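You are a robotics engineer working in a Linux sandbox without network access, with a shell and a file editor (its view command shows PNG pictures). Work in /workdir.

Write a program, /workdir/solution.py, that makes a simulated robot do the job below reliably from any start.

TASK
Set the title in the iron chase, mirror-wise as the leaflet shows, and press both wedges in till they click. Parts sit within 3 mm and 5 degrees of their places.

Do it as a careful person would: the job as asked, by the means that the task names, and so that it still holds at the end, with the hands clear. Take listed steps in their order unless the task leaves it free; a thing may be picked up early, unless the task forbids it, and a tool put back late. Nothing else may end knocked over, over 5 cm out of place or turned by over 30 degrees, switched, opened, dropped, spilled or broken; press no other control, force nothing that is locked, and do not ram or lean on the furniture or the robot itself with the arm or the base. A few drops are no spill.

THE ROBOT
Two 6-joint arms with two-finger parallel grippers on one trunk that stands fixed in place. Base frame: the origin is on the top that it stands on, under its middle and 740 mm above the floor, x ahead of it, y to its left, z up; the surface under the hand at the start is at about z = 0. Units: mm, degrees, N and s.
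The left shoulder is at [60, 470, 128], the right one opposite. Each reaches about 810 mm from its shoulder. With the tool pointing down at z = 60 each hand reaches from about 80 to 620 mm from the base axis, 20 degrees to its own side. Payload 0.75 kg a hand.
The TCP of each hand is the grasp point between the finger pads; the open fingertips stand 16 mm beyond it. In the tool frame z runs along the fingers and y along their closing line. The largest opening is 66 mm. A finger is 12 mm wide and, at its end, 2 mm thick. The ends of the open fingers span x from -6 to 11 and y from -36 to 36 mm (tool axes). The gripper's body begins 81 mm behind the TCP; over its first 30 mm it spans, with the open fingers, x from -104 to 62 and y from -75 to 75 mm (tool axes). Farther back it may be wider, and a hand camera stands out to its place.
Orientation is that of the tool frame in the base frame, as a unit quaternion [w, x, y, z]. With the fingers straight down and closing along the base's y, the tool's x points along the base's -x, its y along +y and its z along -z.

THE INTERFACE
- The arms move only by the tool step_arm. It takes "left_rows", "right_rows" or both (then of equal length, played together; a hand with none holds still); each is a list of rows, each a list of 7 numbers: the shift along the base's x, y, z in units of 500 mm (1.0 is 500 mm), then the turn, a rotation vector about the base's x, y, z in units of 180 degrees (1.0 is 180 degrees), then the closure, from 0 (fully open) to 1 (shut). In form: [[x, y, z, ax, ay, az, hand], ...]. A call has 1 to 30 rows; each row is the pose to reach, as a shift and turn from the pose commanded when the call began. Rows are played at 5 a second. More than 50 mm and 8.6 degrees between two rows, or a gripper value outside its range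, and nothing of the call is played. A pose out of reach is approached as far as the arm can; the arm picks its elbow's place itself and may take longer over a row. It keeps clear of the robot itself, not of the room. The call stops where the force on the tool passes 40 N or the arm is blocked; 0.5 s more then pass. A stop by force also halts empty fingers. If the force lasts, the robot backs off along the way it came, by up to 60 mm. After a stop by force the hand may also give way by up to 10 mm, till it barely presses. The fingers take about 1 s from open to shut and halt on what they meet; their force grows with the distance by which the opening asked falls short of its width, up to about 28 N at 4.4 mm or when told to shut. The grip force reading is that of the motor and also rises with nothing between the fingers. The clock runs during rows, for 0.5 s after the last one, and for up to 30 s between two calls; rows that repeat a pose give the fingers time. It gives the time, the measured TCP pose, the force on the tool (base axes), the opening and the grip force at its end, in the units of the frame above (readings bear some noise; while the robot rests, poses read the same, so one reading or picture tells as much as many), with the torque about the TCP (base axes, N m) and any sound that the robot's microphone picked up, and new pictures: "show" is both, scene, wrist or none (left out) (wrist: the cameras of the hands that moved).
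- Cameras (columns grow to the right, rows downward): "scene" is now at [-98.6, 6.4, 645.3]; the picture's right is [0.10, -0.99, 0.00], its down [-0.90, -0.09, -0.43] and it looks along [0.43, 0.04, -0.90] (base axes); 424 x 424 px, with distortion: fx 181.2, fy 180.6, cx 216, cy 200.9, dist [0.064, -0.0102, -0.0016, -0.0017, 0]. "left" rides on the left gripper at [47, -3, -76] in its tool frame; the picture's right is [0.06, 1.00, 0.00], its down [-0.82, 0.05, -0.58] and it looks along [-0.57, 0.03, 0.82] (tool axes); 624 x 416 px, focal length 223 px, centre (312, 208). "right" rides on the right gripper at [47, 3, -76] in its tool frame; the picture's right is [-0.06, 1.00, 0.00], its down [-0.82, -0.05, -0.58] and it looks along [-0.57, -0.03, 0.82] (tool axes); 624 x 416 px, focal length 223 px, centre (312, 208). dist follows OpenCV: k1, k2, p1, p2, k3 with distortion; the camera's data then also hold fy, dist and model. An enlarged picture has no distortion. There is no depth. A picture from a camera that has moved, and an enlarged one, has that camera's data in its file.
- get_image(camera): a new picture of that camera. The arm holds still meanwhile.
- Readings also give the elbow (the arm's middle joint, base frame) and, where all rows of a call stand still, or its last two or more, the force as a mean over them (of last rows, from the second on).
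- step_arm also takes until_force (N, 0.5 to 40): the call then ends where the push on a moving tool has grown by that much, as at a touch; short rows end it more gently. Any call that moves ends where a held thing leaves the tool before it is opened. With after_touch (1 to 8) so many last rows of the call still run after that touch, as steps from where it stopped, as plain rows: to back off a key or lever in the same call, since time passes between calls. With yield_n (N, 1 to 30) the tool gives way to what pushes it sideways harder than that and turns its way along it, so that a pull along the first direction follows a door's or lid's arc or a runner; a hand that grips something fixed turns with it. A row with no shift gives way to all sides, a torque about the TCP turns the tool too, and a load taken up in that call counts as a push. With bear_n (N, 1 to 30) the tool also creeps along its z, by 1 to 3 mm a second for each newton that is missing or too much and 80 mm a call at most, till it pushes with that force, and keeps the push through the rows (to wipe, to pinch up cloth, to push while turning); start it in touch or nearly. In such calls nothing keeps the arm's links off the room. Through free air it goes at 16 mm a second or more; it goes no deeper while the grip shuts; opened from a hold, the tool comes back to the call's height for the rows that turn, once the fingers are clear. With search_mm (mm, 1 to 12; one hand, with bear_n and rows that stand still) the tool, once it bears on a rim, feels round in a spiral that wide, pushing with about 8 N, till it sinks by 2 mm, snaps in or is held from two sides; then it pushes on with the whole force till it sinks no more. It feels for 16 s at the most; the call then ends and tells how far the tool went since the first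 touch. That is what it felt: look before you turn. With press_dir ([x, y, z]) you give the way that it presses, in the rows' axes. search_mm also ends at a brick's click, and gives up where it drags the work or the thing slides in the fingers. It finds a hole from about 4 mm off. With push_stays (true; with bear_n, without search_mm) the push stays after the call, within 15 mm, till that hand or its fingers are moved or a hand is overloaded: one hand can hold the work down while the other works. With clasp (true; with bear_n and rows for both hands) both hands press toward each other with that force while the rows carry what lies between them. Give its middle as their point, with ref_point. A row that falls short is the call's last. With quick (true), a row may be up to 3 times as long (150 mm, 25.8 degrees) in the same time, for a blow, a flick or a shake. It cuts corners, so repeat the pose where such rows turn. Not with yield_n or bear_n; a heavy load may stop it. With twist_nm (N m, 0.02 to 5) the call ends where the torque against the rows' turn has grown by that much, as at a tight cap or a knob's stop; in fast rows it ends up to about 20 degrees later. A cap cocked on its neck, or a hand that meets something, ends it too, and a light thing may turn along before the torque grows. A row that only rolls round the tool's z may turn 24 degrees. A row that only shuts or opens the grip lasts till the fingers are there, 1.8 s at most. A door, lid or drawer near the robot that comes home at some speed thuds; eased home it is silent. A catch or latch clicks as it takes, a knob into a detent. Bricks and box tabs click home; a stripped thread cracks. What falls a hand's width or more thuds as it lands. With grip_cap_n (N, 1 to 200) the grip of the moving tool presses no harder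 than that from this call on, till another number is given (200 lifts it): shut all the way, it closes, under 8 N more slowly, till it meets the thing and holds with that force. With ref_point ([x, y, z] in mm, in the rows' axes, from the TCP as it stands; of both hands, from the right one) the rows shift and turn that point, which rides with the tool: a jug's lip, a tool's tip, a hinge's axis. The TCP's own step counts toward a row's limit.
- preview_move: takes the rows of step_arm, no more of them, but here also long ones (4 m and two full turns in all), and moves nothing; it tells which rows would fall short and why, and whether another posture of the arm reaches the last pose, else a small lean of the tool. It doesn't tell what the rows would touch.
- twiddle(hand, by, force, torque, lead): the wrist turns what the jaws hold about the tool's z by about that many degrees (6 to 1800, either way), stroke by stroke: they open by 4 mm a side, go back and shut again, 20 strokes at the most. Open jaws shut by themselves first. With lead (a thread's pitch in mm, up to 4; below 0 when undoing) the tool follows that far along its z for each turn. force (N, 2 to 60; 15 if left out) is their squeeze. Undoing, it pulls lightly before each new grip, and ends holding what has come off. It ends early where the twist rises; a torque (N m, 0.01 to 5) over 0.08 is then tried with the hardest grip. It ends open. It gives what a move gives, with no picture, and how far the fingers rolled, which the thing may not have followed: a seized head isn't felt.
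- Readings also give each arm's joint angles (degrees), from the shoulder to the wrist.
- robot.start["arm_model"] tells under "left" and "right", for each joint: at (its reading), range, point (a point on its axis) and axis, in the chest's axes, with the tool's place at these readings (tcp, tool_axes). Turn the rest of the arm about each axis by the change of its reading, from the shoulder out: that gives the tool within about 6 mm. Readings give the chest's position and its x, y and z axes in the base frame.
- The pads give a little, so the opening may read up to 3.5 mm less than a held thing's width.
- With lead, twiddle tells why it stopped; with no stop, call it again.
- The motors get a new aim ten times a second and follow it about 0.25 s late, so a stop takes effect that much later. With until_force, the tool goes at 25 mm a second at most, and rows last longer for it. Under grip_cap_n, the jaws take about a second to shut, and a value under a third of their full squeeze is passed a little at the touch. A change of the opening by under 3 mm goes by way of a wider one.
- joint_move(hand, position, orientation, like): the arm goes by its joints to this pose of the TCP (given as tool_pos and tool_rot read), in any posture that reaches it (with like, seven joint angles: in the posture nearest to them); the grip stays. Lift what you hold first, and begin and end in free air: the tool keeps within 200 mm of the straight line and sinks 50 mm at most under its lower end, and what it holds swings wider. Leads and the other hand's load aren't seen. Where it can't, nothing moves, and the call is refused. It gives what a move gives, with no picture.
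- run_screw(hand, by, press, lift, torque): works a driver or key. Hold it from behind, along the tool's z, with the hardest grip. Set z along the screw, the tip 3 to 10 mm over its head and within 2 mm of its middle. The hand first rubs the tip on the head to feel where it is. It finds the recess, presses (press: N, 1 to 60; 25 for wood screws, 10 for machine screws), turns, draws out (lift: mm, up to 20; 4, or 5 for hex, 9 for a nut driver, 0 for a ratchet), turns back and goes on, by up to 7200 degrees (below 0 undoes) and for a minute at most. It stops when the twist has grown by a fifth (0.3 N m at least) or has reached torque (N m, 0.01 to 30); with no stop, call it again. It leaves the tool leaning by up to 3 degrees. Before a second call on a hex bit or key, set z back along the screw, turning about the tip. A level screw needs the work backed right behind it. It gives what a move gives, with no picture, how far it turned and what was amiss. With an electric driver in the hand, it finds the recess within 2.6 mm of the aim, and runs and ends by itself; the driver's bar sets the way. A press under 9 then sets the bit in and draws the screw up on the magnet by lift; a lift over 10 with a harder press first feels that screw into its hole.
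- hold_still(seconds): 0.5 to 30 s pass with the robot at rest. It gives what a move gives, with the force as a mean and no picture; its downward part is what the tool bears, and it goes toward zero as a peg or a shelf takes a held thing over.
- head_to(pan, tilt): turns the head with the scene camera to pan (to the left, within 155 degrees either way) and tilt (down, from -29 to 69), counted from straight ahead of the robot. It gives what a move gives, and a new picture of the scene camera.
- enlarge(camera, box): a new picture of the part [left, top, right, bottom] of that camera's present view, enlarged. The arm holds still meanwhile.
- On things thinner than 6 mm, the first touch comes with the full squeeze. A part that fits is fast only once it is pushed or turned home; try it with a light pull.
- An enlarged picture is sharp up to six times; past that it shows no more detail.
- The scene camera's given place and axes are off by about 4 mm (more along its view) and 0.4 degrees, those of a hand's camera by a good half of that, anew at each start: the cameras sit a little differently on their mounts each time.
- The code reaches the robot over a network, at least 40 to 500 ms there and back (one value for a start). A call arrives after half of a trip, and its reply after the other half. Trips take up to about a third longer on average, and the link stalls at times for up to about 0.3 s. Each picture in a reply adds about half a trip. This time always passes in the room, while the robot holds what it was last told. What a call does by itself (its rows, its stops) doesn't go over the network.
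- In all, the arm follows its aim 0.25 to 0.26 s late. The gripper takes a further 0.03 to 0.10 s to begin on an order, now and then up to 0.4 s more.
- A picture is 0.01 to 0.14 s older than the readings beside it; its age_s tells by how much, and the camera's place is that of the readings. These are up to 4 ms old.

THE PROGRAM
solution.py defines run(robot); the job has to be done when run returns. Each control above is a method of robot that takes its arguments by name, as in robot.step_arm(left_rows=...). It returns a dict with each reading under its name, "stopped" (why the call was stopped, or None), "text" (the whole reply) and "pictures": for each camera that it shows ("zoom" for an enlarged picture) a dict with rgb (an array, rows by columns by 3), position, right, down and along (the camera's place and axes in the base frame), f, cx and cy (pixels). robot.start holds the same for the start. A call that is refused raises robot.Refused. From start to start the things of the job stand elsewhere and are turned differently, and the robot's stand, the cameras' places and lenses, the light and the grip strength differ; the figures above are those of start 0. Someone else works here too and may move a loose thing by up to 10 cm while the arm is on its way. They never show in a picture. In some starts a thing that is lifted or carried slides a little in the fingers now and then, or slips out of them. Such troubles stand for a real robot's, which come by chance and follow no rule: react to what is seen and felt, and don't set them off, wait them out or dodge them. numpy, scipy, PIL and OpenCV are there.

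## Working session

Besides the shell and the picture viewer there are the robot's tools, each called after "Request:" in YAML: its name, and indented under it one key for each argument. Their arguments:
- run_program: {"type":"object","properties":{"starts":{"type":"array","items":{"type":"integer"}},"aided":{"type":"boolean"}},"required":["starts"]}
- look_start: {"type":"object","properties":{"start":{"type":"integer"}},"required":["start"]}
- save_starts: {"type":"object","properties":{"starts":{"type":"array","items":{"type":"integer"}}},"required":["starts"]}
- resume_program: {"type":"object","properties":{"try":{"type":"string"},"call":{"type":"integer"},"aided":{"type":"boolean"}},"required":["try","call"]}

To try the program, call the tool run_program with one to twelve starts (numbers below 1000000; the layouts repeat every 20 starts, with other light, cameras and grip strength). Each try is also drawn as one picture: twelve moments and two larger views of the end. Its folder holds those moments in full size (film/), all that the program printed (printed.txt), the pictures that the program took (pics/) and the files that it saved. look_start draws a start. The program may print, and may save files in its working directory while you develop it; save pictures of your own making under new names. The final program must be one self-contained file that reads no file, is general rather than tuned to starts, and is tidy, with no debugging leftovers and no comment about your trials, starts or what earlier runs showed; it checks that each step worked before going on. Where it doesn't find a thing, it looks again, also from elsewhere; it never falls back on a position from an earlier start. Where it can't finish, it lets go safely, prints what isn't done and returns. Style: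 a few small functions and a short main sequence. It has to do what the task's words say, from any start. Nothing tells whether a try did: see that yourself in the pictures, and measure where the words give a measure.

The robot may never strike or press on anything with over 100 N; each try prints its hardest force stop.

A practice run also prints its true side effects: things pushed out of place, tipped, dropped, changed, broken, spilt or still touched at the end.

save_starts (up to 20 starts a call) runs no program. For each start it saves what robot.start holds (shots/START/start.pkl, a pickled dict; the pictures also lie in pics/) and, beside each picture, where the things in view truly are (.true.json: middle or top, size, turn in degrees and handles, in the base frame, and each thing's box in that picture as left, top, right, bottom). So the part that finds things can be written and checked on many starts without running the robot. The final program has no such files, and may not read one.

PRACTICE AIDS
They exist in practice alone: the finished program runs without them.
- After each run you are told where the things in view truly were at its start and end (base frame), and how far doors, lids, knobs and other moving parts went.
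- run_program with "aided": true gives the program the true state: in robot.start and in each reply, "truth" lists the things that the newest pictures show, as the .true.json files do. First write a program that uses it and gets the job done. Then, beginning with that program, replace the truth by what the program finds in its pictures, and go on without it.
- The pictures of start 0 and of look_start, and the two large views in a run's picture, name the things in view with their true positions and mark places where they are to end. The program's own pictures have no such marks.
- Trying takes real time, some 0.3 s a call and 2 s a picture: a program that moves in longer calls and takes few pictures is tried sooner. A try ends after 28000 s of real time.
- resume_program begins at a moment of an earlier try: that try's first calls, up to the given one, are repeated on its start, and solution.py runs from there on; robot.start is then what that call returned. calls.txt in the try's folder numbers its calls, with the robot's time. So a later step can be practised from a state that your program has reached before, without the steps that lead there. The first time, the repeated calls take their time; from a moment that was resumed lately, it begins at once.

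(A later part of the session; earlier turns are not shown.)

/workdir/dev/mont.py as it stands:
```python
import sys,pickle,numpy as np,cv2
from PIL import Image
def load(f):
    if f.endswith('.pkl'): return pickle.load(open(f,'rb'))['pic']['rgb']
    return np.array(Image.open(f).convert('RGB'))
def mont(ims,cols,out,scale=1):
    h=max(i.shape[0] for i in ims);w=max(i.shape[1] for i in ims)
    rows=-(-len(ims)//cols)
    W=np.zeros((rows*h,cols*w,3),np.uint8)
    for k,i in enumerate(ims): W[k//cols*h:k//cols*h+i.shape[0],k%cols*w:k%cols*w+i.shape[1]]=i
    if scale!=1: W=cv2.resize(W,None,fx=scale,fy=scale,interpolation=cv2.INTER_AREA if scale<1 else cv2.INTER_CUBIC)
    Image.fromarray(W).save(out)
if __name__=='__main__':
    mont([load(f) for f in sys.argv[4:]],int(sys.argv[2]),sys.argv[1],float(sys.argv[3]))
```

```bash
cd /workdir; cat src/p4_arm.py src/p5_plan.py
```

```text
# ---------------------------------------------------------------------------------------------
# An arm: soft joints with friction, readings that are off, and a camera that tells by how much

JOINTS = [0, 1, 3, 4, 5, 6]
JOINT_DOUBT = np.array([0.7, 1, 1, 2, 2.5, 4])              # how far a joint may be from its reading
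SAG = np.array([0, 0.14, 0.11, 0, 0, 0])                    # a command must lead its joint by this times its lever,
FRICTION = np.array([0.17, 0.7, 0.45, 0.15, 0.1, 0.28])     # and this much more the way that it moves
WIDEST, FINGERTIP = 66.0, np.array([2.5, 0, 16])
HAND_VIEW = [84, 0, 540, 304]                               # the fingers and what lies below them
SIDE_ROOM = {"left": 60, "right": 200}                      # for the upper arm: a wall stands at the left


def swing(q):
    """How far the top of the upper arm leans out to the robot's side at these joint angles."""
    return -300 * np.sin(np.radians(q[:2])).prod()


class Ear:
    """Notes in which steps a wedge was heard to snap home, and not to pop out again."""

    def __init__(self):
        self.step, self.clicked = None, set()

    def listen(self, reply):
        for sound in re.findall("snap|pop", str(reply.get("heard"))):
            (self.clicked.add if sound == "snap" else self.clicked.discard)(self.step)


class Arm:
    def __init__(self, robot, side, ear):
        self.robot, self.side, self.ear = robot, side, ear
        model, chest = robot.start["arm_model"][side], np.array(robot.start["chest position"])
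        self.at, self.limits = np.array(model["at"])[JOINTS], np.array(model["range"])[JOINTS]
        self.axes, self.pivots = unit(np.array(model["axis"])[JOINTS]), np.array(model["point"])[JOINTS] + chest
        self.home = pose(model["tcp"] + chest, Rotation.from_matrix(np.transpose(model["tool_axes"])).as_matrix())
        self.trim, self.looked_from = np.zeros(6), np.zeros(3)
        self.error, self.doubt = np.zeros(6), 1.0           # true minus read joints; share of JOINT_DOUBT
        self.closure, self.load = 0.0, None                 # load: the held Part, posed in the tool's frame
        self.read(robot.start)
        self.camera = self.camera_mount(robot.start["pictures"][side])
        self.anchor()

    def camera_mount(self, picture):
        """The camera's pose in the tool's frame, corrected by where it sees the fingers."""
        view = View(tones(picture["rgb"]), picture, inv(self.tool) @ camera_pose(picture))
        fit = fit_edges(view, partial(finger_edges, self.opening), np.eye(4), np.diag([2.5, 2.5, 2.5, 0.2, 0.2, 0.2]), retries=0)
        return inv(fit.pose) @ view.camera if fit.support > 0.6 else view.camera

    def forward(self, q):
        """The tool's pose at joint angles q, and its twist for a degree of each joint."""
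        T, axes, pivots = np.eye(4), [], []
        for rotation, axis, pivot in zip(turn(self.axes * (q - self.at)[:, None]), self.axes, self.pivots):
            axes.append(T[:3, :3] @ axis)
            pivots.append(moved(T, pivot))
            T = T @ pose(pivot - rotation @ pivot, rotation)
        T = T @ self.home
        return T, np.hstack([np.radians(np.cross(axes, T[:3, 3] - pivots)), axes])

    def joints(self, goal, q=None):
        """The joint angles for a tool pose, found from q on; None if it is out of reach."""
        fresh, q = q is None, self.at if q is None else q
        for _ in range(20):
            T, twists = self.forward(q)
            step = np.linalg.solve(twists.T, gap(T, goal))
            q = q + step / max(1, np.abs(step[:5]).max() / 25)
            if np.abs(step).max() < 0.05:
                return wrap(q) if fresh else q
        return None

    def reaches(self, q):
        """Whether these joint angles keep away from the joints' ends, a straight elbow or wrist, and the wall."""
        return (q is not None and (np.abs(q - self.limits.mean(1)) < np.ptp(self.limits, axis=1) / 2 - 9).all()
                and q[2] > 28 and q[4] > 20 and swing(q) < SIDE_ROOM[self.side] - 15)

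    def read(self, reply):
        w, *xyz = reply[self.side + "_tool_rot"]
        reading = pose(reply[self.side + "_tool_pos"], Rotation.from_quat([*xyz, w]).as_matrix())
        q = np.array(reply[self.side + "_joint angles"])[JOINTS]
        finer = self.joints(reading, q)
        self.q, self.opening = q if finer is None else finer, reply[self.side + "_grip_width"]
        self.ear.listen(reply)

    @property
    def tool(self):
        """Where the tool truly is, as far as known."""
        return self.forward(self.q + self.error)[0]

    def lead(self, q, way):
        """The command that brings the joints to rest at q when they come that way."""
        return q + SAG * self.forward(q)[1][:, 2] + self.trim + way * FRICTION

    def commands(self, path):
        """The commands that lead the tool along a path of poses against sag and friction, and
        the way that each joint moves last."""
        q, way, commands = self.q, np.zeros(6), []
        for T in path:
            goal = self.joints(T, q + self.error)
            if goal is None:
                raise Trouble("a pose is out of reach")
            step = goal - self.error - q
            way, q = np.where(np.abs(step) > 0.04, (np.sign(step), q + step), (way, q))
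            commands.append(self.lead(q, way))
        return commands, way

    def rows(self, poses):
        rows, last = [], np.zeros(3)
        for T in poses:
            shift, spin = gap(self.command, T).reshape(2, 3)
            last = min(spin, spin - 360 * unit(spin), key=lambda way: np.linalg.norm(way - last))
            rows.append([*shift / 500, *last / 180, self.closure])
        return {self.side + "_rows": rows}

    def objection(self, path):
        """Why the robot would not play this path, or None."""
        try:
            commands = self.commands(path)[0]
        except Trouble as trouble:
            return str(trouble)
        if max(map(swing, commands)) > max(SIDE_ROOM[self.side], swing(self.q) + 5):
            return "the upper arm would swing out"
        poses = [self.forward(q)[0] for q in commands[::-(len(commands) // 30 + 1)][::-1]]
        text = self.robot.preview_move(**self.rows(poses))["text"]
        return text if "fall short" in text else None

    def play(self, poses, **options):
        poses = [T for a, b in zip([self.command] + poses, poses) for T in line(a, b, 48, 8.3)]
        for first in range(0, len(poses), 20):
            reply = self.robot.step_arm(**self.rows(poses[first:first + 20]), **options)
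            self.command = poses[:first + 20][-1]
            self.read(reply)
            if reply["stopped"]:
                self.anchor()
                raise Trouble(f"the {self.side} arm was stopped")
        return reply

    def follow(self, path, touching=False):
        """Move along a path. In free air, learn the sag from where the joints stop."""
        if self.objection(path):
            raise Trouble(f"the {self.side} arm can't go there")
        (commands, way), before = self.commands(path), self.q
        self.play([self.forward(q)[0] for q in commands + commands[-1:]])
        if not touching:
            share = min(0.25 + np.abs(self.q - before)[1:3].max() / 50, 0.7)
            self.trim += share * np.abs(way) * (commands[-1] - self.lead(self.q, way)).clip(-0.8, 0.8)

    def go(self, goal, step=10.0, touching=False):
        self.follow(line(self.tool, goal, step, step / 4), touching)

    def is_at(self, goal, slack):
        """Whether the tool is within slack mm of a pose, and about as near in degrees."""
        return (np.abs(gap(self.tool, goal)) < slack * np.array([1, 1, 1.5, 1, 1, 0.8])).all()

    def settle(self, goal, slack):
        for _ in range(4):
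            if not self.is_at(goal, slack):
                self.go(goal)

    def grip(self, opening):
        self.closure = float(np.clip(1 - opening / WIDEST, 0, 1))
        self.play([self.command] * 2)

    def anchor(self):
        """Make the command known again, after a stop or at the start, by giving it in full."""
        self.command = self.forward(self.lead(self.q, 0))[0]
        *xyz, w = Rotation.from_matrix(self.command[:3, :3]).as_quat()
        self.read(self.robot.joint_move(hand=self.side, position=list(self.command[:3, 3]), orientation=[w, *xyz]))

    def look(self):
        picture = self.robot.enlarge(camera=self.side, box=HAND_VIEW)["pictures"]["zoom"]
        return View(tones(picture["rgb"]), picture, self.tool @ self.camera, self.tool, self.opening)

    def locate(self, view, edges, start, boxes, first):
        """Fit a thing on the bench in the hand's view, which also tells the joints' errors. Gives
        its pose, or None. first: whether the last look was at something else."""
        way = np.linalg.norm(view.tool[:3, 3] - self.looked_from)
        doubt = JOINT_DOUBT * (self.doubt if first else 0.1 + way / 600)
        twists = -self.forward(self.q + self.error)[1] * doubt[:, None]
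        twists[:, :3] += np.cross(np.radians(twists[:, 3:]), start[:3, 3] - view.tool[:3, 3])
        own = np.diag([3, 3, 1, 0.2, 0.2, 2.5] if first else [0.6, 0.6, 0.4, 0.1, 0.1, 0.4])
        fit = fit_edges(view, edges, start, np.vstack([twists, own]), boxes)
        if fit.support < (0.55 if first else 0.4) or first and fit.doubt.max() > 2.5:
            return None
        self.error += fit.used[:6] * doubt
        self.looked_from = view.tool[:3, 3]
        if edges is chase_edges:                            # only a thing that large tells all six errors
            self.doubt = 0.45
        found = self.tool @ inv(view.tool) @ fit.pose
        view.tool, view.camera = self.tool, self.tool @ self.camera
        return found

    def check_load(self, view):
        """Measure how the held part sits in the fingers: as before, slid, or turned square to them.
        False if it is not seen."""
        kind, held = self.load
        skew = (np.degrees(np.arctan2(held[1, 1], held[1, 0])) + 45) % 90 - 45
        narrow, wide, square = [1, 0.6, 1, 0.4, 2, 0.4], [5, 0.5, 5, 0.4, 10, 4], held @ flat(0, 0, 0, skew)
        for start, doubts, enough in ((held, narrow, 0.7), (held, wide, 0.85), (square, wide, 0.85), (held, narrow, 0.45)):
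            fit = fit_edges(view, partial(part_edges, kind), view.tool @ start, freedoms(doubts, view.tool), retries=0)
            if fit.support > enough and np.abs(fit.used).max() < 4:
                self.load = Part(kind, inv(view.tool) @ fit.pose)
                return True
        return False


# ---------------------------------------------------------------------------------------------
# The bench, and ways across it

HOVER = 45.0                                                # over a part, to look and to carry
MAST, MAST_RADIUS = (-15, 0), 28
MARGINS = (8, 5, 2)                                         # round standing things: as wide as can be had


def hand_points(opening):
    """Points on the outside of the fingers, the gripper's body and the wrist, in the tool's frame."""
    fingers = [(2.5 + x * wide, side * (opening / 2 + thick * out), z) for x in (-1, 1) for side in (-1, 1) for out in (0, 1)
               for z, wide, thick in ((16, 7, 2), (10, 8, 4), (3, 9, 7), (-10, 12, 12), (-24, 17, 17), (-42, 24, 24), (-54, 27, 26))]
    rail = product((-24, 0, 24), np.linspace(-75, 75, 13), (-72, -100))
    camera = product((38, 52, 66), (-15, 0, 15), (-73, -95))
    housing = product(np.linspace(-104, -30, 6), (-24, 0, 24), (-98, -140))
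    wrist = product((-33, 33), (-33, 33), (-140, -180, -230))
    return np.array([*fingers, *rail, *camera, *housing, *wrist])


def disc(middle, radius):
    return np.hypot(*np.meshgrid(BENCH_Y - middle[1], BENCH_X - middle[0])) < radius


def grown(heights, margin):
    return cv2.dilate(np.float32(heights), cv2.getStructuringElement(cv2.MORPH_ELLIPSE, (2 * margin + 1,) * 2))


class Bench:
    """Where the chase and the parts are, and what stands around them."""

    def __init__(self, view):
        self.chase = find_chase(view)
        self.set = {step: part for step in STEPS if (part := find_set(view, self.chase, step))}
        self.loose = find_parts(view, self.chase, Counter(step.kind for step in STEPS if step not in self.set))
        self.strays = find_strays(view, self.chase, self.boxes())
        self.standing, self.margin = standing_heights(view, self.boxes()), MARGINS[0]
        self.standing[disc(MAST, MAST_RADIUS)] = 400

    def set_boxes(self):
        return [(self.chase @ part.pose, part.kind.size) for part in self.set.values()]

    def boxes(self, without=None):
        loose = [(part.pose, part.kind.size) for part in self.loose if part is not without]
        return [(self.chase @ pose(Z * CHASE[2] / 2), CHASE)] + self.set_boxes() + loose

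    def heights(self, without=None):
        """How high things stand on each mm of the bench."""
        heights = grown(self.standing, self.margin)
        for T, size in self.boxes(without):
            points = moved(T, corners(np.add(size, (5, 5, 0 if size is CHASE else 2 * RELIEF))))
            inside = cv2.fillConvexPoly(np.zeros(heights.shape, np.uint8), outline_on_bench(points), 1) > 0
            heights[inside] = heights[inside].clip(min=points[:, 2].max())
        return heights


def clearance(heights, points):
    """How far the lowest of the points lies above what stands under it."""
    i, j = np.rint(points[:, :2] - (BENCH_X[0], BENCH_Y[0])).astype(int).clip(0, np.array(heights.shape) - 1).T
    return (points[:, 2] - heights[i, j]).min()


def lean_of(tool):
    return 180 - tilt_of(tool)


def straightened(tool):
    """A tool pose with the fingers turned straight down, if they lean far."""
    return tool if lean_of(tool) < 38 else nudged(tool, np.r_[0, 0, 0, unit(np.cross(Z, tool[:3, 2])) * lean_of(tool)])


def ways(arm, start, goal, levels=(0, 25, 50, 80, 120), middles=(None, 230, 290, 170, 340)):
    """Paths between two tool poses: low before high, straight before round by the bench's middle."""
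    begin, end = arm.joints(straightened(start), arm.q), arm.joints(straightened(goal))
    if begin is None or end is None:
        return
    spin = (end - begin)[[0, 5]] @ arm.axes[[0, 5], 2]
    for level, *xs in sorted(product(levels, middles, middles), key=lambda way: way[0] + 60 * (way[1] != way[2])):
        z = min(start[2, 3], goal[2, 3]) + level
        first, last = (shifted(T, Z * max(z - T[2, 3], 0)) for T in (start, goal))
        out, back = (straightened(T if x is None else shifted(T, X * (x - T[0, 3]))) for T, x in zip((first, last), xs))
        legs = ((start, first, 0), (first, out, 0), (out, back, spin), (back, last, 0), (last, goal, 0))
        yield [T for a, b, turning in legs if turning or not np.allclose(a, b) for T in line(a, b, spin=turning) + [b]]


def travel(arm, bench, goal):
    """Take the hand and its load to a pose by a clear way, which keeps wider off things in between."""
    start, points, near = arm.tool, hand_points(arm.opening), bench.heights()
    far = grown(near, 14)
    if arm.load:
        points = np.vstack([points, moved(arm.load.pose, corners(arm.load.kind.size))])
    needed = min(12, *(clearance(near, moved(T, points)) - 3 for T in (start, goal)))

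    def clear(T):
        between = min(np.linalg.norm((T - end)[:2, 3]) for end in (start, goal)) > 30
        return clearance(far if between else near, moved(T, points)) >= needed

    for path in ways(arm, start, goal):
        if all(clear(T) for a, b in zip([start] + path, path) for T in line(a, b, 10, 3)) and not arm.objection(path):
            return arm.follow(path)
    raise Trouble(f"no clear way for the {arm.side} arm")


# ---------------------------------------------------------------------------------------------
# Choosing a grip

GRIP_DEPTH = 8.5                                            # fingertips under a part's top
# The hand's yaw and lean in the part's frame; for a fallen part, how far the fingertips stay back from its middle.
Grip = namedtuple("Grip", "arm kind yaw lean back", defaults=[None])


def hold_of(grip):
    """The tool's pose in the part's frame."""
    rotation = turn(Z * grip.yaw) @ turn(Y * grip.lean) @ DOWN
    if grip.back is not None:
        return pose(rotation=rotation) @ pose(-FINGERTIP - Z * grip.back)
    height = grip.kind.size[2] / 2 - GRIP_DEPTH + 0.1 * abs(grip.lean)
    return pose(Z * height, rotation) @ pose(-FINGERTIP - X * 0.1 * grip.lean)


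def skew_of(grip):
    return abs((grip.yaw + 45) % 90 - 45)


def width_of(grip):
    return grip.kind.size[1 - round(grip.yaw / 90) % 2]


def opening_for(grip):
    return width_of(grip) + 13 + 0.4 * skew_of(grip)


def oddness(grip):
    return abs(grip.lean) + skew_of(grip)


def strain(grip, at):
    """A cost for holding a part there: an odd grip, a long reach, a wrist far round."""
    q = grip.arm.joints(at @ hold_of(grip))
    return oddness(grip) + max(55 - q[2], 0) / 3 + max(abs(q[5]) - 120, 0) / 10


def has_room(arm, heights, tool, opening):
    """Whether the arm reaches a pose from above, and the things around leave the hand room."""
    return (opening <= WIDEST and clearance(heights, moved(tool, hand_points(opening))) > 2
            and all(arm.reaches(arm.joints(shifted(tool, Z * lift))) for lift in (0, HOVER + 10)))


def can_hold(grip, heights, at):
    return has_room(grip.arm, heights, at @ hold_of(grip), opening_for(grip))


def may_go(arm, tool, margin):
    """Whether the robot's own body leaves the hand room at a pose; the other arm will make way."""
    tool = shifted(tool, -margin * unit(tool[:3, 3]))
    paths = ways(arm, arm.tool, shifted(tool, Z * HOVER), [0], [230, 320])
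    return any(not why or "other arm" in why for why in (arm.objection(path + [tool]) for path in paths))


def may_hold(grip, at, margin=5):
    return may_go(grip.arm, at @ hold_of(grip), margin)


def free_spots(heights, kind, tip=0 * X):
    """Poses on the open bench, roomy ones near its middle first."""
    room = cv2.distanceTransform(np.uint8(heights == 0), cv2.DIST_L2, 5)
    spots = {(x, y): room[int(x - BENCH_X[0]), int(y - BENCH_Y[0])] for x in range(120, 380, 20) for y in range(-200, 201, 20)}
    for x, y in sorted(spots, key=lambda spot: np.hypot(spot[0] - 200, spot[1]) / 8 - min(spots[spot], 50)):
        if spots[x, y] > max(kind.size) / 2 + 14:
            yield from (lying(kind, x, y, yaw, tip) for yaw in range(0, 360, 45))


def tip_for(hold):
    """The way nearest to upright that a part held like this can be laid on the bench."""
    return next(tip for tip in (0 * X, 90 * X, -90 * X, 90 * Y, -90 * Y, 180 * X) if lean_of(turn(tip) @ hold[:3, :3]) < 56)


def resting_place(arm, heights, kind, hold, opening):
    """A pose on the open bench where an arm can lay down a part that it holds like this, or None."""
    spots = (spot for spot in free_spots(heights, kind, tip_for(hold)) if has_room(arm, heights, spot @ hold, opening))
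    return next((spot for spot in islice(spots, 60) if may_go(arm, spot @ hold, 20)), None)


def square_grips(arms, kind):
    return [Grip(*way) for way in product(arms, [kind], (0, 90, 180, 270), (0, 12, -12, 24, -24))]


def setting_grips(arms, bench, step, failed):
    """(cost, grip, slot) for the grips across the channel that have room at a step's slot, best first."""
    standing = grown(bench.standing, bench.margin)
    return sorted(((strain(grip, bench.chase @ slot) + 10 * failed[grip], grip, slot)
                   for grip, slot in product(square_grips(arms, step.kind), slots(step))
                   if abs((slot @ hold_of(grip))[1, 1]) > 0.9 and can_hold(grip, standing, bench.chase @ slot)),
                  key=lambda way: way[0])


def plan(arms, bench, part, step, failed):
    """How to move a part: (grip, slot, None), or (grip, None, spot) where it has to be put down
    on a spot from which another grip takes it to its slot. failed counts grips that went wrong."""
    heights, sets = bench.heights(without=part), setting_grips(arms, bench, step, failed)
    takes = {grip: strain(grip, part.pose) for grip in square_grips(arms, part.kind) if can_hold(grip, heights, part.pose)}
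    for cost, grip, slot in sorted(sets, key=lambda way: way[0] + takes.get(way[1], 0)):
        if cost + takes.get(grip, 99) < 55 and may_hold(grip, part.pose) and may_hold(grip, bench.chase @ slot):
            return grip, slot, None
    second = next((grip for _, grip, slot in sets if may_hold(grip, bench.chase @ slot)), None)
    every = [Grip(*way) for way in product(arms, [part.kind], range(0, 360, 5), range(-36, 37, 6))]
    for first in sorted(every, key=lambda grip: takes.get(grip, 10 + oddness(grip)) + 10 * failed[grip]):
        if second and can_hold(first, heights, part.pose) and may_hold(first, part.pose):
            for spot in free_spots(heights, part.kind):
                if all(can_hold(grip, heights, spot) and strain(grip, spot) < oddness(grip) + 5 for grip in (first, second)):
                    if may_hold(first, spot, 20) and may_hold(second, spot, 20):
                        return first, None, spot
    return None


def choose(arms, bench, step, failed):
    """A part for a step and the plan for it, with the widest margin that allows one."""
    parts = [part for part in reversed(bench.loose) if part.kind == step.kind]
    if not parts:
        raise Trouble(f"the {step.kind.name} is not seen")
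    for bench.margin, part in product(MARGINS, parts):
        if way := plan(arms, bench, part, step, failed):
            return part, *way
    raise Trouble(f"no way to bring the {step.kind.name} to its place")


def plan_rescue(arms, bench, part, failed):
    """A grip on a fallen part, and a spot where that grip lays it down as nearly upright as can be."""
    def cost(grip):
        hold, tip = hold_of(grip), tip_for(hold_of(grip))
        leans = lean_of(part.pose @ hold) + lean_of(turn(tip) @ hold[:3, :3])
        return np.linalg.norm(tip) + 0.3 * leans + 3 * grip.back + 30 * failed[grip]

    grips = [Grip(*way) for way in product(arms, [part.kind], (0, 90, 180, 270), range(-180, 180, 15), (0, 3, 6))]
    grips = sorted((grip for grip in grips if lean_of(part.pose @ hold_of(grip)) < 50), key=cost)
    for bench.margin in MARGINS:
        heights = bench.heights(without=part)
        for grip in grips:
            if can_hold(grip, heights, part.pose) and may_hold(grip, part.pose):
                spot = resting_place(grip.arm, heights, part.kind, hold_of(grip), opening_for(grip))
                if spot is not None:
                    return grip, spot
    raise Trouble(f"no way to take up the fallen {part.kind.name}")
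```

```bash
cd /workdir; cat src/p6_job.py; cat dev/hooks.py
```

```text
# ---------------------------------------------------------------------------------------------
# The steps

def park_pose(arm):
    return pose((270, np.sign(arm.pivots[0, 1]) * 440, 240), DOWN)


def park(arm, bench):
    if bench is None:
        arm.follow(line(arm.tool, park_pose(arm)))
    elif not arm.is_at(park_pose(arm), 20):
        travel(arm, bench, park_pose(arm))


def see_part(arm, bench, view, part, first):
    """Where a loose part is, by the hand's camera."""
    found = arm.locate(view, partial(part_edges, part.kind), part.pose, bench.boxes(), first)
    if found is None:
        raise Trouble(f"the {part.kind.name} is not where it was")
    return Part(part.kind, nudged(part.pose, gap(part.pose, found) * (1, 1, 1, 0, 0, 1)))


def see_load(arm, view):
    if arm.opening < 5 or not arm.check_load(view):
        raise Trouble(f"the {arm.load.kind.name} is not seen in the fingers")


def see_chase(arm, bench, first):
    """Measure the chase by the hand's camera; at the first look, the part in the fingers too."""
    view, boxes = arm.look(), bench.set_boxes()
    if arm.load:
        if first:
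            see_load(arm, view)
        boxes.append((view.tool @ arm.load.pose, arm.load.kind.size))
    start = flat(*bench.chase[:2, 3], 0, yaw_of(bench.chase)) if first else bench.chase
    found = arm.locate(view, chase_edges, start, boxes, first)
    if found is None:
        raise Trouble("the chase is not where it was")
    bench.chase = found
    return view


def pick(bench, part, grip):
    arm, hold = grip.arm, hold_of(grip)
    arm.grip(opening_for(grip))
    travel(arm, bench, shifted(part.pose @ hold, Z * HOVER))
    bench.loose = [other for other in bench.loose if other is not part]
    view = arm.look()
    part = see_part(arm, bench, view, part, first=True)
    if grip.back is None and not shows_glyph(view, *part):
        raise Trouble(f"the {part.kind.name} is not where it was")
    arm.settle(shifted(part.pose @ hold, Z * 22), slack=2)
    arm.go(part.pose @ hold)
    part = see_part(arm, bench, arm.look(), part, first=False)
    arm.settle(part.pose @ hold, slack=1.3)
    arm.grip(0)
    if not width_of(grip) - 4 < arm.opening < opening_for(grip) - 8:
        raise Trouble(f"the fingers missed the {part.kind.name}")
    held = inv(arm.tool) @ part.pose
    arm.load = Part(part.kind, nudged(held, gap(held, inv(hold)) * (0, 1, 0, 1, 0, 1)))
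    arm.go(shifted(part.pose @ hold, Z * HOVER))
    see_load(arm, arm.look())


def let_go(arm):
    """Open the fingers a little and rise; gives the part that was held, where it now stands."""
    part = Part(arm.load.kind, arm.tool @ arm.load.pose)
    arm.grip(arm.opening + 9)
    arm.load = None
    arm.go(shifted(arm.tool, Z * 35))
    return part


def put_down(arm, bench, spot):
    """Lay the held part on the bench, if the mat is seen to be bare there."""
    travel(arm, bench, shifted(spot, Z * HOVER) @ inv(arm.load.pose))
    view = arm.look()
    arm.check_load(view)
    if not is_bare(view, spot, (view.tool @ arm.load.pose, np.add(arm.load.kind.size, 2))):
        bench.standing[disc(spot[:2, 3], 45)] += 30
        raise Trouble("something has come to lie in the way")
    arm.go(shifted(spot, -Z * 5) @ inv(arm.load.pose), touching=True)
    kind, T = let_go(arm)
    bench.loose.append(Part(kind, nudged(spot, gap(spot, T) * (1, 1, 0, 0, 0, 1))))


def lookout(arm, bench, slot, hold):
    """A tool pose over the chase, on the way to a slot, from which the camera sees much of the chase."""
    facing, heights = np.sign((slot @ hold)[0, 0]), bench.heights()
    for share in (1, 0.7, 0.4, 0):
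        aside = share * facing * max(40 - facing * slot[0, 3], 0)
        tool = bench.chase @ shifted(slot, (aside, 0, HOVER)) @ hold
        if arm.reaches(arm.joints(tool)) and clearance(heights, moved(tool, hand_points(arm.opening))) > 15:
            break
    return tool


def stands_upright(arm, bench, part):
    """Whether a part that was just let go in the chase stands there, and has no end perched on a rim."""
    view = see_chase(arm, bench, first=False)
    freedom = freedoms([2, 0.7, 1.5, 4, 5, 2], bench.chase)
    fit = fit_edges(view, partial(part_edges, part.kind), part.pose, freedom, bench.boxes(), retries=0)
    if fit.support < 0.4:
        raise Trouble(f"the {part.kind.name} is not seen in its channel")
    return np.abs((inv(bench.chase) @ fit.pose)[2, :2] * part.kind.size[:2]).max() < 6.5


def insert(arm, bench, step, slot):
    """Lower the held part past its neighbour, close up the row just over the channel, and set it in."""
    def aim(aside, up):
        return bench.chase @ shifted(slot, (aside, 0, up)) @ inv(arm.load.pose)

    for attempt in range(4):
        travel(arm, bench, lookout(arm, bench, slot, inv(arm.load.pose)))
        see_chase(arm, bench, first=True)
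        arm.settle(aim(8 + 3 * attempt, 33), slack=2)
        arm.go(aim(8 + 3 * attempt, 15), step=6)
        see_chase(arm, bench, first=False)
        arm.go(aim(0.7 * attempt, 15), step=4, touching=True)
        arm.settle(aim(0.7 * attempt, 15), slack=1)
        arm.go(aim(0.7 * attempt, -3 - attempt), step=4, touching=True)
        see_chase(arm, bench, first=False)
        if gap(aim(0, 0), arm.tool)[2] < (8 if step.kind in WEDGES else 6.5):
            load, gripped = arm.load, arm.tool
            part = let_go(arm)
            if step.kind in WEDGES or stands_upright(arm, bench, part):
                bench.set[step] = Part(step.kind, slot)
                return
            arm.go(gripped, touching=True)
            arm.grip(0)
            arm.load = load
        arm.go(shifted(arm.tool, Z * HOVER), step=6)
    raise Trouble(f"the {step.kind.name} does not go into its channel")


def make_way(arms, bench, arm):
    for other in arms:
        if other is not arm:
            park(other, bench)


def set_part(arms, bench, step, failed):
    """Bring a step's part into its slot, by way of a spot on the bench if need be."""
    for _ in range(3):
        part, grip, slot, spot = choose(arms, bench, step, failed)
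        make_way(arms, bench, grip.arm)
        failed[grip] += 1
        pick(bench, part, grip)
        if spot is None:
            insert(grip.arm, bench, step, slot)
        else:
            put_down(grip.arm, bench, spot)
        failed[grip] -= 1
        if step in bench.set:
            return
    raise Trouble(f"the {step.kind.name} can't be turned the right way")


def examine(arms, bench, kind, spot):
    """How a part near a spot lies, from slanting views all round; None if there is no such part."""
    heights = bench.heights()
    tools = [flat(*spot, yaw) @ pose((-65, 0, 50), DOWN) for yaw in range(0, 360, 72)]
    takes = {arm: [T for T in tools if has_room(arm, heights, T, WIDEST) and may_go(arm, T, 5)] for arm in arms}
    arm, views = max(arms, key=lambda arm: len(takes[arm])), []
    make_way(arms, bench, arm)
    arm.grip(WIDEST)
    for tool in sorted(takes[arm], key=lambda T: arm.joints(T)[5]):
        travel(arm, bench, tool)
        views.append(arm.look())
    on_chase = (np.abs(moved(inv(bench.chase), spot)) < CHASE / 2 + 15)[:2].all()
    boxes = [(shifted(bench.chase, Z * 4), CHASE)] + bench.set_boxes()
    found = fit_fallen(views, kind, list(guesses(kind, spot, on_chase)), boxes)
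    return Part(kind, found.pose) if found.score > 0.4 else None


def rescue(arms, bench, kind, failed, doubted):
    """Search for a missing part, and look closely at doubted ones whose top can't be told from afar.
    One that has fallen is laid on the open bench, nearer to upright. Gives whether that was done."""
    seen = [part for part in bench.loose if part.kind == kind]
    missing = len(seen) < sum(step.kind == kind and step not in bench.set for step in STEPS)
    places = [(None, spot) for spot in bench.strays[:5] if missing]
    places += [(known, known.pose[:3, 3]) for known in seen if doubted and kind not in GLYPHS]
    for known, spot in places:
        part = examine(arms, bench, kind, spot)
        if part and (known is None or tilt_of(part.pose) > 20):
            bench.loose = [other for other in bench.loose if other is not known] + [part]
            bench.standing[disc(spot, max(kind.size) / 2 + 16)] = 0
            grip, place = plan_rescue(arms, bench, part, failed)
            make_way(arms, bench, grip.arm)
            failed[grip] += 1
            pick(bench, part, grip)
            put_down(grip.arm, bench, place)
            failed[grip] -= 1
            return True
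    return False


def press(arms, bench, step, failed):
    """Press a wedge that stands in its slot down with the shut fingertips, harder and harder, till it clicks."""
    for _, grip, slot in setting_grips(arms, bench, step, failed):
        if may_hold(grip, bench.chase @ slot):
            break
    else:
        raise Trouble(f"no way to press the {step.kind.name}")
    arm, touch = grip.arm, shifted(hold_of(grip), Z * GRIP_DEPTH)
    make_way(arms, bench, arm)
    failed[grip] += 1
    arm.grip(opening_for(grip))
    travel(arm, bench, lookout(arm, bench, slot, hold_of(grip)))
    see_chase(arm, bench, first=True)
    arm.go(bench.chase @ shifted(slot, Z * 10) @ touch)
    see_chase(arm, bench, first=False)
    arm.grip(0)
    for depth in (8, 14, 20, 26, 32):
        if step not in arm.ear.clicked:
            arm.settle(bench.chase @ shifted(slot, Z * 8) @ touch, slack=1.3)
            arm.go(bench.chase @ shifted(slot, -Z * depth) @ touch, step=4, touching=True)
    arm.go(bench.chase @ shifted(slot, Z * 30) @ touch)
    if step not in arm.ear.clicked:
        raise Trouble(f"the {step.kind.name} does not click")


def clear_hand(arm, bench):
    """Rise, put down what is still held, and go to the side."""
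    if arm.load and arm.opening < 5:
        arm.load = None
    if arm.tool[2, 3] < 60:
        if arm.load is None:
            arm.grip(arm.opening + 9)
        arm.go(shifted(arm.tool, Z * (75 - arm.tool[2, 3])))
    if arm.load:
        spot = resting_place(arm, bench.heights(), arm.load.kind, inv(arm.load.pose), arm.opening + 9)
        if spot is None:
            raise Trouble(f"no place to put down the {arm.load.kind.name}")
        put_down(arm, bench, spot)
    park(arm, bench)


def undone(bench, ear):
    return [step for step in STEPS if not bench or step not in bench.set or step.kind in WEDGES and step not in ear.clicked]


def run(robot):
    ear, bench, failed, setbacks = Ear(), None, Counter(), Counter()
    arms = [Arm(robot, side, ear) for side in ("left", "right")]
    while max(setbacks.values(), default=0) < 8:
        try:
            for arm in arms:
                clear_hand(arm, bench)
            bench = Bench(bench_view(robot))
            if not undone(bench, ear):
                print("The title is set, and both wedges have clicked.")
                return
            for ear.step in undone(bench, ear):
                if ear.step not in bench.set:
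                    doubted = any(step.kind == ear.step.kind for step in setbacks)
                    if rescue(arms, bench, ear.step.kind, failed, doubted):
                        break
                    set_part(arms, bench, ear.step, failed)
                if ear.step in undone(bench, ear):
                    press(arms, bench, ear.step, failed)
        except (Trouble, robot.Refused) as trouble:
            print("Looking again:", trouble)
        setbacks[ear.step] += 1
    for arm in arms:
        with suppress(Trouble, robot.Refused):
            clear_hand(arm, bench)
    print("Not done:", ", ".join(step.kind.name for step in undone(bench, ear)))




# ---- development hooks (not part of the final program) ----
import pickle as _pk, time as _tm, traceback as _tb
np.set_printoptions(precision=1, suppress=True, linewidth=220)
_LOG = open("log.txt", "w"); _S = dict(n=0, t=0, pic=None, truth=None, surveys=0)
def _log(*a): print("%6.1f" % _S["t"], *a, file=_LOG, flush=True)
_print = print
def print(*a, **k):
    if "file" in k: return _print(*a, **k)
    _log("PRINT", *a); _print(*[str(x)[:160] for x in a])
class _Spy:
    def __init__(s, r): s._r = r; s.start = r.start; s.Refused = r.Refused; s.calls = 0; s.tiles = []
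    def __getattr__(s, name):
        def call(**k):
            r = getattr(s._r, name)(**k); s.calls += name != "preview_move"
            _S["t"] = r.get("t", _S["t"]); _S["calls"] = s.calls
            if r.get("truth"): _S["truth"] = r["truth"]
            extra = {a: b for a, b in r.items() if not a.startswith(("left_", "right_", "chest", "head")) and "joints allow" not in a and "of its own" not in a and a not in ("t", "text", "pictures", "truth", "stopped")}
            if name != "preview_move" and (extra or r["stopped"]): _log("REPLY", name, r["stopped"], extra)
            if name == "preview_move" and "short" in r["text"]: _log("preview", r["text"][:130])
            if name == "head_to": s.tiles = []; s.wide = r["pictures"]["scene"]
            if name == "enlarge":
                if not _S.get("keys"): _S["keys"] = 1; _log("enlarge keys", list(r))
                _S["pic"] = r["pictures"]["zoom"]
                if k["camera"] == "scene":
                    s.tiles.append(_S["pic"])
                    if len(s.tiles) == 6:
                        _pk.dump(dict(tiles=s.tiles, wide=s.wide), open("survey%d.pkl" % _S["surveys"], "wb")); _S["surveys"] += 1
            return r
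        return call
_fit = fit_edges
def fit_edges(view, edges, start, freedom, boxes=(), **k):
    f = _fit(view, edges, start, freedom, boxes, **k)
    if getattr(edges, 'func', None) is finger_edges: _log('fingers', f.support, f.pose[:3, 3])
    if view.tool is not None and not _S.get("quiet"):
        kind = getattr(edges, "args", [None])[0]; _S["n"] += 1
        _log("  fit", _S["n"], kind.name if kind else "chase", "held" if len(freedom) == 6 else "", "sup %.2f" % f.support, "doubt", f.doubt, "chg", gap(start, f.pose))
        _pk.dump(dict(jpg=cv2.imencode(".jpg", _S["pic"]["rgb"], [1, 95])[1], lens={a: _S["pic"][a] for a in ("f", "cx", "cy")}, camera=view.camera, tool=view.tool, opening=view.opening,
                      kind=kind and kind.name, start=start, freedom=freedom, boxes=list(boxes), pose=f.pose, support=f.support), open("fit%03d.pkl" % _S["n"], "wb"))
    return f
_follow = Arm.follow; _MOVES = []
def _follow2(self, path, touching=False, **k):
    q0 = self.q; cm, way = self.commands(path)
    r = _follow(self, path, touching, **k)
    _MOVES.append(dict(side=self.side, q0=q0, q=self.q, cmd=cm[-1], way=way, touch=touching, n=len(path), lever=self.forward(self.q)[1][:, 2], load=self.load and self.load.kind.name)); _pk.dump(_MOVES, open("moves.pkl", "wb"))
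    _log("  move", self.side, "n", len(path), "to", path[-1][:3, 3], "miss", gap(path[-1], self.tool), "touch" if touching else "", "trim", self.trim[1:3].round(2).tolist(), "w", self.opening)
    return r
Arm.follow = _follow2
def _wrap(name, show):
    f = globals()[name]
    def g(*a, **k):
        t = _tm.process_time(); r = f(*a, **k); _log(name.upper(), "call", _S.get("calls"), "cpu %.1f" % (_tm.process_time() - t), show(r, *a)); return r
    globals()[name] = g
_wrap("choose", lambda r, *a: (r[1].kind.name, r[1].arm.side, r[1].yaw, r[1].lean, "margin", a[1].margin, r[0].pose[:2, 3], "direct" if r[3] is None else r[3][:2, 3]))
_wrap("pick", lambda r, b, p, g: ("held", gap(inv(hold_of(g)), g.arm.load.pose), "err", g.arm.error))
_wrap("insert", lambda r, arm, b, step, slot: (_rel(step.kind, b, slot), "err", arm.error))
_wrap("stands_upright", lambda r, arm, b, part: (r, part.kind.name))
_wrap("press", lambda r, *a: "")
def _rel(kind, b, slot):
    c, p = _true("iron chase"), _true(_NAME[kind], (b.chase @ slot)[:3, 3])
    return "true %s" % ((inv(c) @ p)[:3, 3] + Z * (9 - 1.5 * (kind in GLYPHS)) - slot[:3, 3]) if len(c) and len(p) else ""
def _true(name, near=None):
    c = [t for t in _S["truth"] or [] if t["name"] == name]
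    if near is not None: c.sort(key=lambda t: np.linalg.norm(np.array(t["centre"]) - near))
    return c and flat(*c[0]["centre"], c[0].get("yaw", 0))
_NAME = {M: 'letter m type', U: 'letter u type', B: 'letter b type', L: 'letter l type', A: 'letter a type', ROSETTE: 'rosette type', SPACER: 'wooden spacer', RED: 'red wedge', ORANGE: 'orange wedge'}
def _seen(r, arm, bench, *a):
    if not arm.load: return ""
    T = arm.tool @ arm.load.pose; rel = inv(bench.chase) @ T
    c, p = _true("iron chase"), _true(_NAME[arm.load.kind], T[:3, 3]); out = "est %s yaw %.1f" % (rel[:3, 3], yaw_of(rel))
    if len(c) and len(p): t = inv(c) @ p; out += " true %s yaw %.1f" % (t[:3, 3] + Z * (9 - 1.5 * (arm.load.kind in GLYPHS)), yaw_of(t))
    return out
_wrap("see_chase", _seen)
_look = Arm.look
def _look2(self):
    v = _look(self); v.pic = _S["pic"]; return v
Arm.look = _look2
_ff = fit_fallen
def fit_fallen(views, kind, trials, boxes):
    _S["quiet"] = 1; t = _tm.process_time(); r = _ff(views, kind, trials, boxes); _S["quiet"] = 0; _S["fallen"] = _S.get("fallen", 0) + 1
    c = sorted((t for t in _S["truth"] or [] if t["name"] == _NAME[kind]), key=lambda t: np.linalg.norm(t["centre"] - r.pose[:3, 3]))[:1]
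    _log("FALLEN", _S["fallen"], kind.name, "views", len(views), "score %.2f" % r.score, r.pose[:3, 3], "top", r.pose[:3, 2], "true", [(t["centre"], t.get("tilt")) for t in c], "cpu %.0f" % (_tm.process_time() - t))
    _pk.dump(dict(views=[dict(jpg=cv2.imencode(".jpg", v.pic["rgb"], [1, 97])[1], lens={a: v.pic[a] for a in ("f", "cx", "cy")}, camera=v.camera, tool=v.tool, opening=v.opening) for v in views],
                  kind=kind.name, spot=trials[0][1][:3, 3], on_chase=len(trials) > 40, boxes=boxes, pose=r.pose, score=r.score, true=c and c[0]), open("fallen%d.pkl" % _S["fallen"], "wb"))
    return r
_wrap("plan_rescue", lambda r, *a: (r[0].arm.side, r[0].yaw, r[0].lean, r[0].back, "world lean %.0f" % lean_of(a[2].pose @ hold_of(r[0])), "margin", a[1].margin, r[1][:2, 3], "tilt %.0f" % tilt_of(r[1])))
_run = run
def run(robot):
    spy = _Spy(robot)
    if robot.start.get("t", 1) > 0 or "arm_model" not in robot.start:
        _log("resumed", list(robot.start))
        spy.start = {**_pk.load(open("/workdir/shots/0/start.pkl", "rb")), **robot.start, **robot.hold_still(seconds=0.5)}
        spy.start["pictures"] = {c: robot.get_image(camera=c)["pictures"][c] for c in ("left", "right")}
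    try: _run(spy)
    except Exception: _log(_tb.format_exc()); _print(_tb.format_exc()[-500:])
    if _S["truth"]:
        spy.head_to(pan=0, tilt=60); c = _true("iron chase"); bad = []; worst = 0
        for step, x in zip(STEPS, (-57.5, -29.9, -5.3, 17.3, 41.6, 64, -45.6, -8.1, 29.4, 64)):
            p = _true(_NAME[step.kind], moved(c, np.array([x, step.y, 10.]))) if len(c) else []
            if not len(p): bad.append(step.kind.name + " unseen"); continue
            t = inv(c) @ p; d = t[:3, 3] - (x, step.y, 10.5 if step.kind in GLYPHS else 9 if step.kind is SPACER else 10)
            a = min(abs(wrap(yaw_of(t) - k)) for k in step.kind.turns); worst = max(worst, np.linalg.norm(d))
            if np.linalg.norm(d) > 3 or a > 5: bad.append(step.kind.name)
        print("VERDICT", bad or "ok, worst %.1f mm" % worst)
```

```bash
cd /workdir; cat dev/exp_drop.py; cat dev/lib.py; cat dev/fv.py; cat build.sh; cat dev/ed.py
```

```text
def _exp(robot):
    ear, failed = Ear(), Counter()
    arms = [Arm(robot, side, ear) for side in ("left", "right")]
    rng = np.random.default_rng(int(abs(robot.start["head pan, tilt"][0] * 1000 + robot.start["head pan, tilt"][1] * 10)))
    for arm in arms: clear_hand(arm, None)
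    bench = Bench(bench_view(robot)); n = rng.integers(1, 4)
    for step in STEPS[:n]:
        try: set_part(arms, bench, step, failed)
        except Trouble as t:
            print(t)
            for arm in arms: clear_hand(arm, bench)
            break
    dropped = []
    for k in range(6):
      try:
        order = [bench.loose[i] for i in rng.permutation(len(bench.loose))]
        for part in order:
            if any(part.kind == d for d in dropped): continue
            h = bench.heights(without=part)
            gs = sorted((strain(g, part.pose), i, g) for i, g in enumerate(square_grips(arms, part.kind)) if can_hold(g, h, part.pose))
            grip = next((g for c, _, g in gs[:3] if c < 20 and may_hold(g, part.pose)), None)
            if grip: break
        else: break
        arm = grip.arm; make_way(arms, bench, arm); pick(bench, part, grip); dropped.append(part.kind)
        h = bench.heights(); spots = list(free_spots(h, part.kind))[::8]
        for _ in range(200):
            if k < 3: p = moved(bench.chase, np.array([rng.uniform(-95, 95) if k == 0 else rng.uniform(30, 95) * (-1) ** k, rng.uniform(-62, 62), rng.uniform(55, 75)])); tilt = rng.normal(0, 10)
            else: p = spots[rng.integers(min(len(spots), 60))][:3, 3] + Z * 35; tilt = rng.choice([-1, 1]) * rng.uniform(48, 56)
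            T = pose(p, turn(Z * rng.uniform(0, 360)) @ turn(Y * tilt) @ DOWN) @ pose(-arm.load.pose[:3, 3])
            if k >= 3 and abs(tilt - grip.lean) < 45 and abs(tilt + grip.lean) < 45: continue
            if has_room(arm, h, T, 45) and may_go(arm, T, 10): break
        else: raise Trouble("no place")
        travel(arm, bench, T); load = arm.load; arm.load = None; arm.grip(55); arm.go(shifted(arm.tool, Z * 30))
        for a in arms: park(a, bench)
        scene = bench_view(robot); sv = _S["surveys"] - 1
        c = [t for t in _S["truth"] if t["name"] == _NAME[part.kind]]
        r = robot.head_to(pan=0, tilt=60); c = [t for t in r["truth"] if t["name"] == _NAME[part.kind]]
        true = min(c, key=lambda t: np.linalg.norm(np.array(t["centre"]) - p)); tc = np.array(true["centre"])
        at = flat(*(tc + np.r_[rng.normal(0, 3, 2), 0])[:2], 30 if tc[2] > 16 else 12, rng.uniform(0, 90))
        bench.loose.append(Part(part.kind, flat(*tc)))
        up = shifted(at, Z * 30); h = bench.heights()
        gs = sorted((strain(g, up), i, g) for i, g in enumerate(square_grips(arms, part.kind)) if has_room(g.arm, h, up @ hold_of(g), 66))
        g = next(g for _, _, g in gs if may_hold(g, up)); arm = g.arm
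        arm.grip(66); travel(arm, bench, shifted(at @ hold_of(g), Z * 55)); v = arm.look()
        _pk.dump(dict(rgb=_S["pic"]["rgb"], lens={a: _S["pic"][a] for a in ("f", "cx", "cy")}, camera=v.camera, tool=v.tool, opening=v.opening, kind=part.kind.name, true=true, at=at, survey=sv,
                      chase=bench.chase, set=[(STEPS.index(s), q.pose) for s, q in bench.set.items()], loose=[(q.kind.name, q.pose) for q in bench.loose[:-1]], k=k), open("stray%d.pkl" % k, "wb"))
        bench.loose[-1] = Part(Kind("x", (45, 45, 40), "", (0,)), flat(*tc)); dropped.append(bench.loose[-1].kind)
      except (Trouble, StopIteration, ValueError) as t:
        print("exp", k, repr(t))
        for arm in arms: clear_hand(arm, bench)
def run(robot):
    try: _exp(_Spy(robot))
    except Exception: _print(_tb.format_exc()[-500:])
import os;os.chdir("/workdir")
import glob,pickle,json,time,sys
from PIL import Image
sys.path.insert(0,'/workdir/dev')
for _f in sorted(glob.glob('/workdir/src/p*.py')): exec(compile(open(_f).read(),_f,'exec'))
from mont import mont,load
np.set_printoptions(precision=2,suppress=True,linewidth=200)
def draw(rgb,view,edges,T,boxes=(),col=(0,255,255),s=1):
    e=edges(moved(inv(T),view.eye));P=moved(T,e[:,:3]);uv=view.project(P)[view.sees(P,boxes)]
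    for u,v in (uv+.5)*s-.5: cv2.circle(rgb,(int(round(u*16)),int(round(v*16))),12,col,-1,cv2.LINE_AA,4)
    return rgb
def truth(s): return {t['name']+('2' if i==8 else ''):t for i,t in enumerate(json.load(open(f'/workdir/shots/{s}/pics/000_scene.true.json'))['things'])}
def read_pose(r,side):
    q=r[side+'_tool_rot'];return pose(r[side+'_tool_pos'],Rotation.from_quat([*q[1:],q[0]]).as_matrix())
class FakeRobot:
    def __init__(s,f): s.S=pickle.load(open(f,'rb'));s.i=0
    def head_to(s,**k): return dict(pictures=dict(scene=s.S['wide']))
    def enlarge(s,**k): s.i+=1;return dict(pictures=dict(zoom=s.S['tiles'][s.i-1]))
NAME={M:'letter m type',U:'letter u type',B:'letter b type',L:'letter l type',A:'letter a type',ROSETTE:'rosette type',SPACER:'wooden spacer',RED:'red wedge',ORANGE:'orange wedge'}
KINDS=(M,U,B,L,A,ROSETTE,SPACER,RED,ORANGE)
def gray(a): return np.repeat((np.clip(a,0,1)*255).astype(np.uint8)[...,None],3,2)
"""fv.py rundir n n n...: draw logged fits (refit with -r)"""
from lib import *
def loadfit(f):
    d=pickle.load(open(f,'rb'));d['rgb']=cv2.imdecode(d['jpg'],1)
    d['view']=View(tones(d['rgb']),d['lens'],d['camera'],d['tool'],d['opening'])
    k=[k for k in KINDS if k.name==d['kind']];d['k']=k[0] if k else None
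    d['edges']=partial(part_edges,k[0]) if k else chase_edges
    return d
if __name__=='__main__':
    a=sys.argv[1:];re='-r' in a;raw='-n' in a;a=[x for x in a if x[0]!='-'];ims=[]
    for n in a[1:]:
        d=loadfit(f'runs/{a[0]}/fit{int(n):03d}.pkl');T=d['pose'];sup=d['support']
        if re: f=fit_edges(d['view'],d['edges'],d['start'],d['freedom'],d['boxes']);T=f.pose;sup=f.support;print(n,sup,f.doubt,gap(d['start'],T))
        im=((d['rgb']/255.)**.7*255).astype(np.uint8)
        if not raw: draw(im,d['view'],d['edges'],T,d['boxes'])
        cv2.putText(im,'%s %.2f'%(n,sup),(5,20),0,.6,(255,255,0),2);ims.append(im)
    mont(ims,2 if len(ims)<5 else 3,'pics/m.png',1 if len(ims)<5 else .8)
#!/bin/bash
cd /workdir
if [ "$1" = final ]; then cat src/p*.py > solution.py; else cat src/p*.py dev/hooks.py > solution.py; fi
python3 -m py_compile solution.py && wc -l solution.py
def sub(f,a,b,new):
    f='/workdir/'+f;s=open(f).read();i=s.index(a);j=s.index(b,i+1) if b else len(s);open(f,'w').write(s[:i]+new+s[j:])
def rep(f,a,b):
    f='/workdir/'+f;s=open(f).read();assert a in s,a;open(f,'w').write(s.replace(a,b))
```

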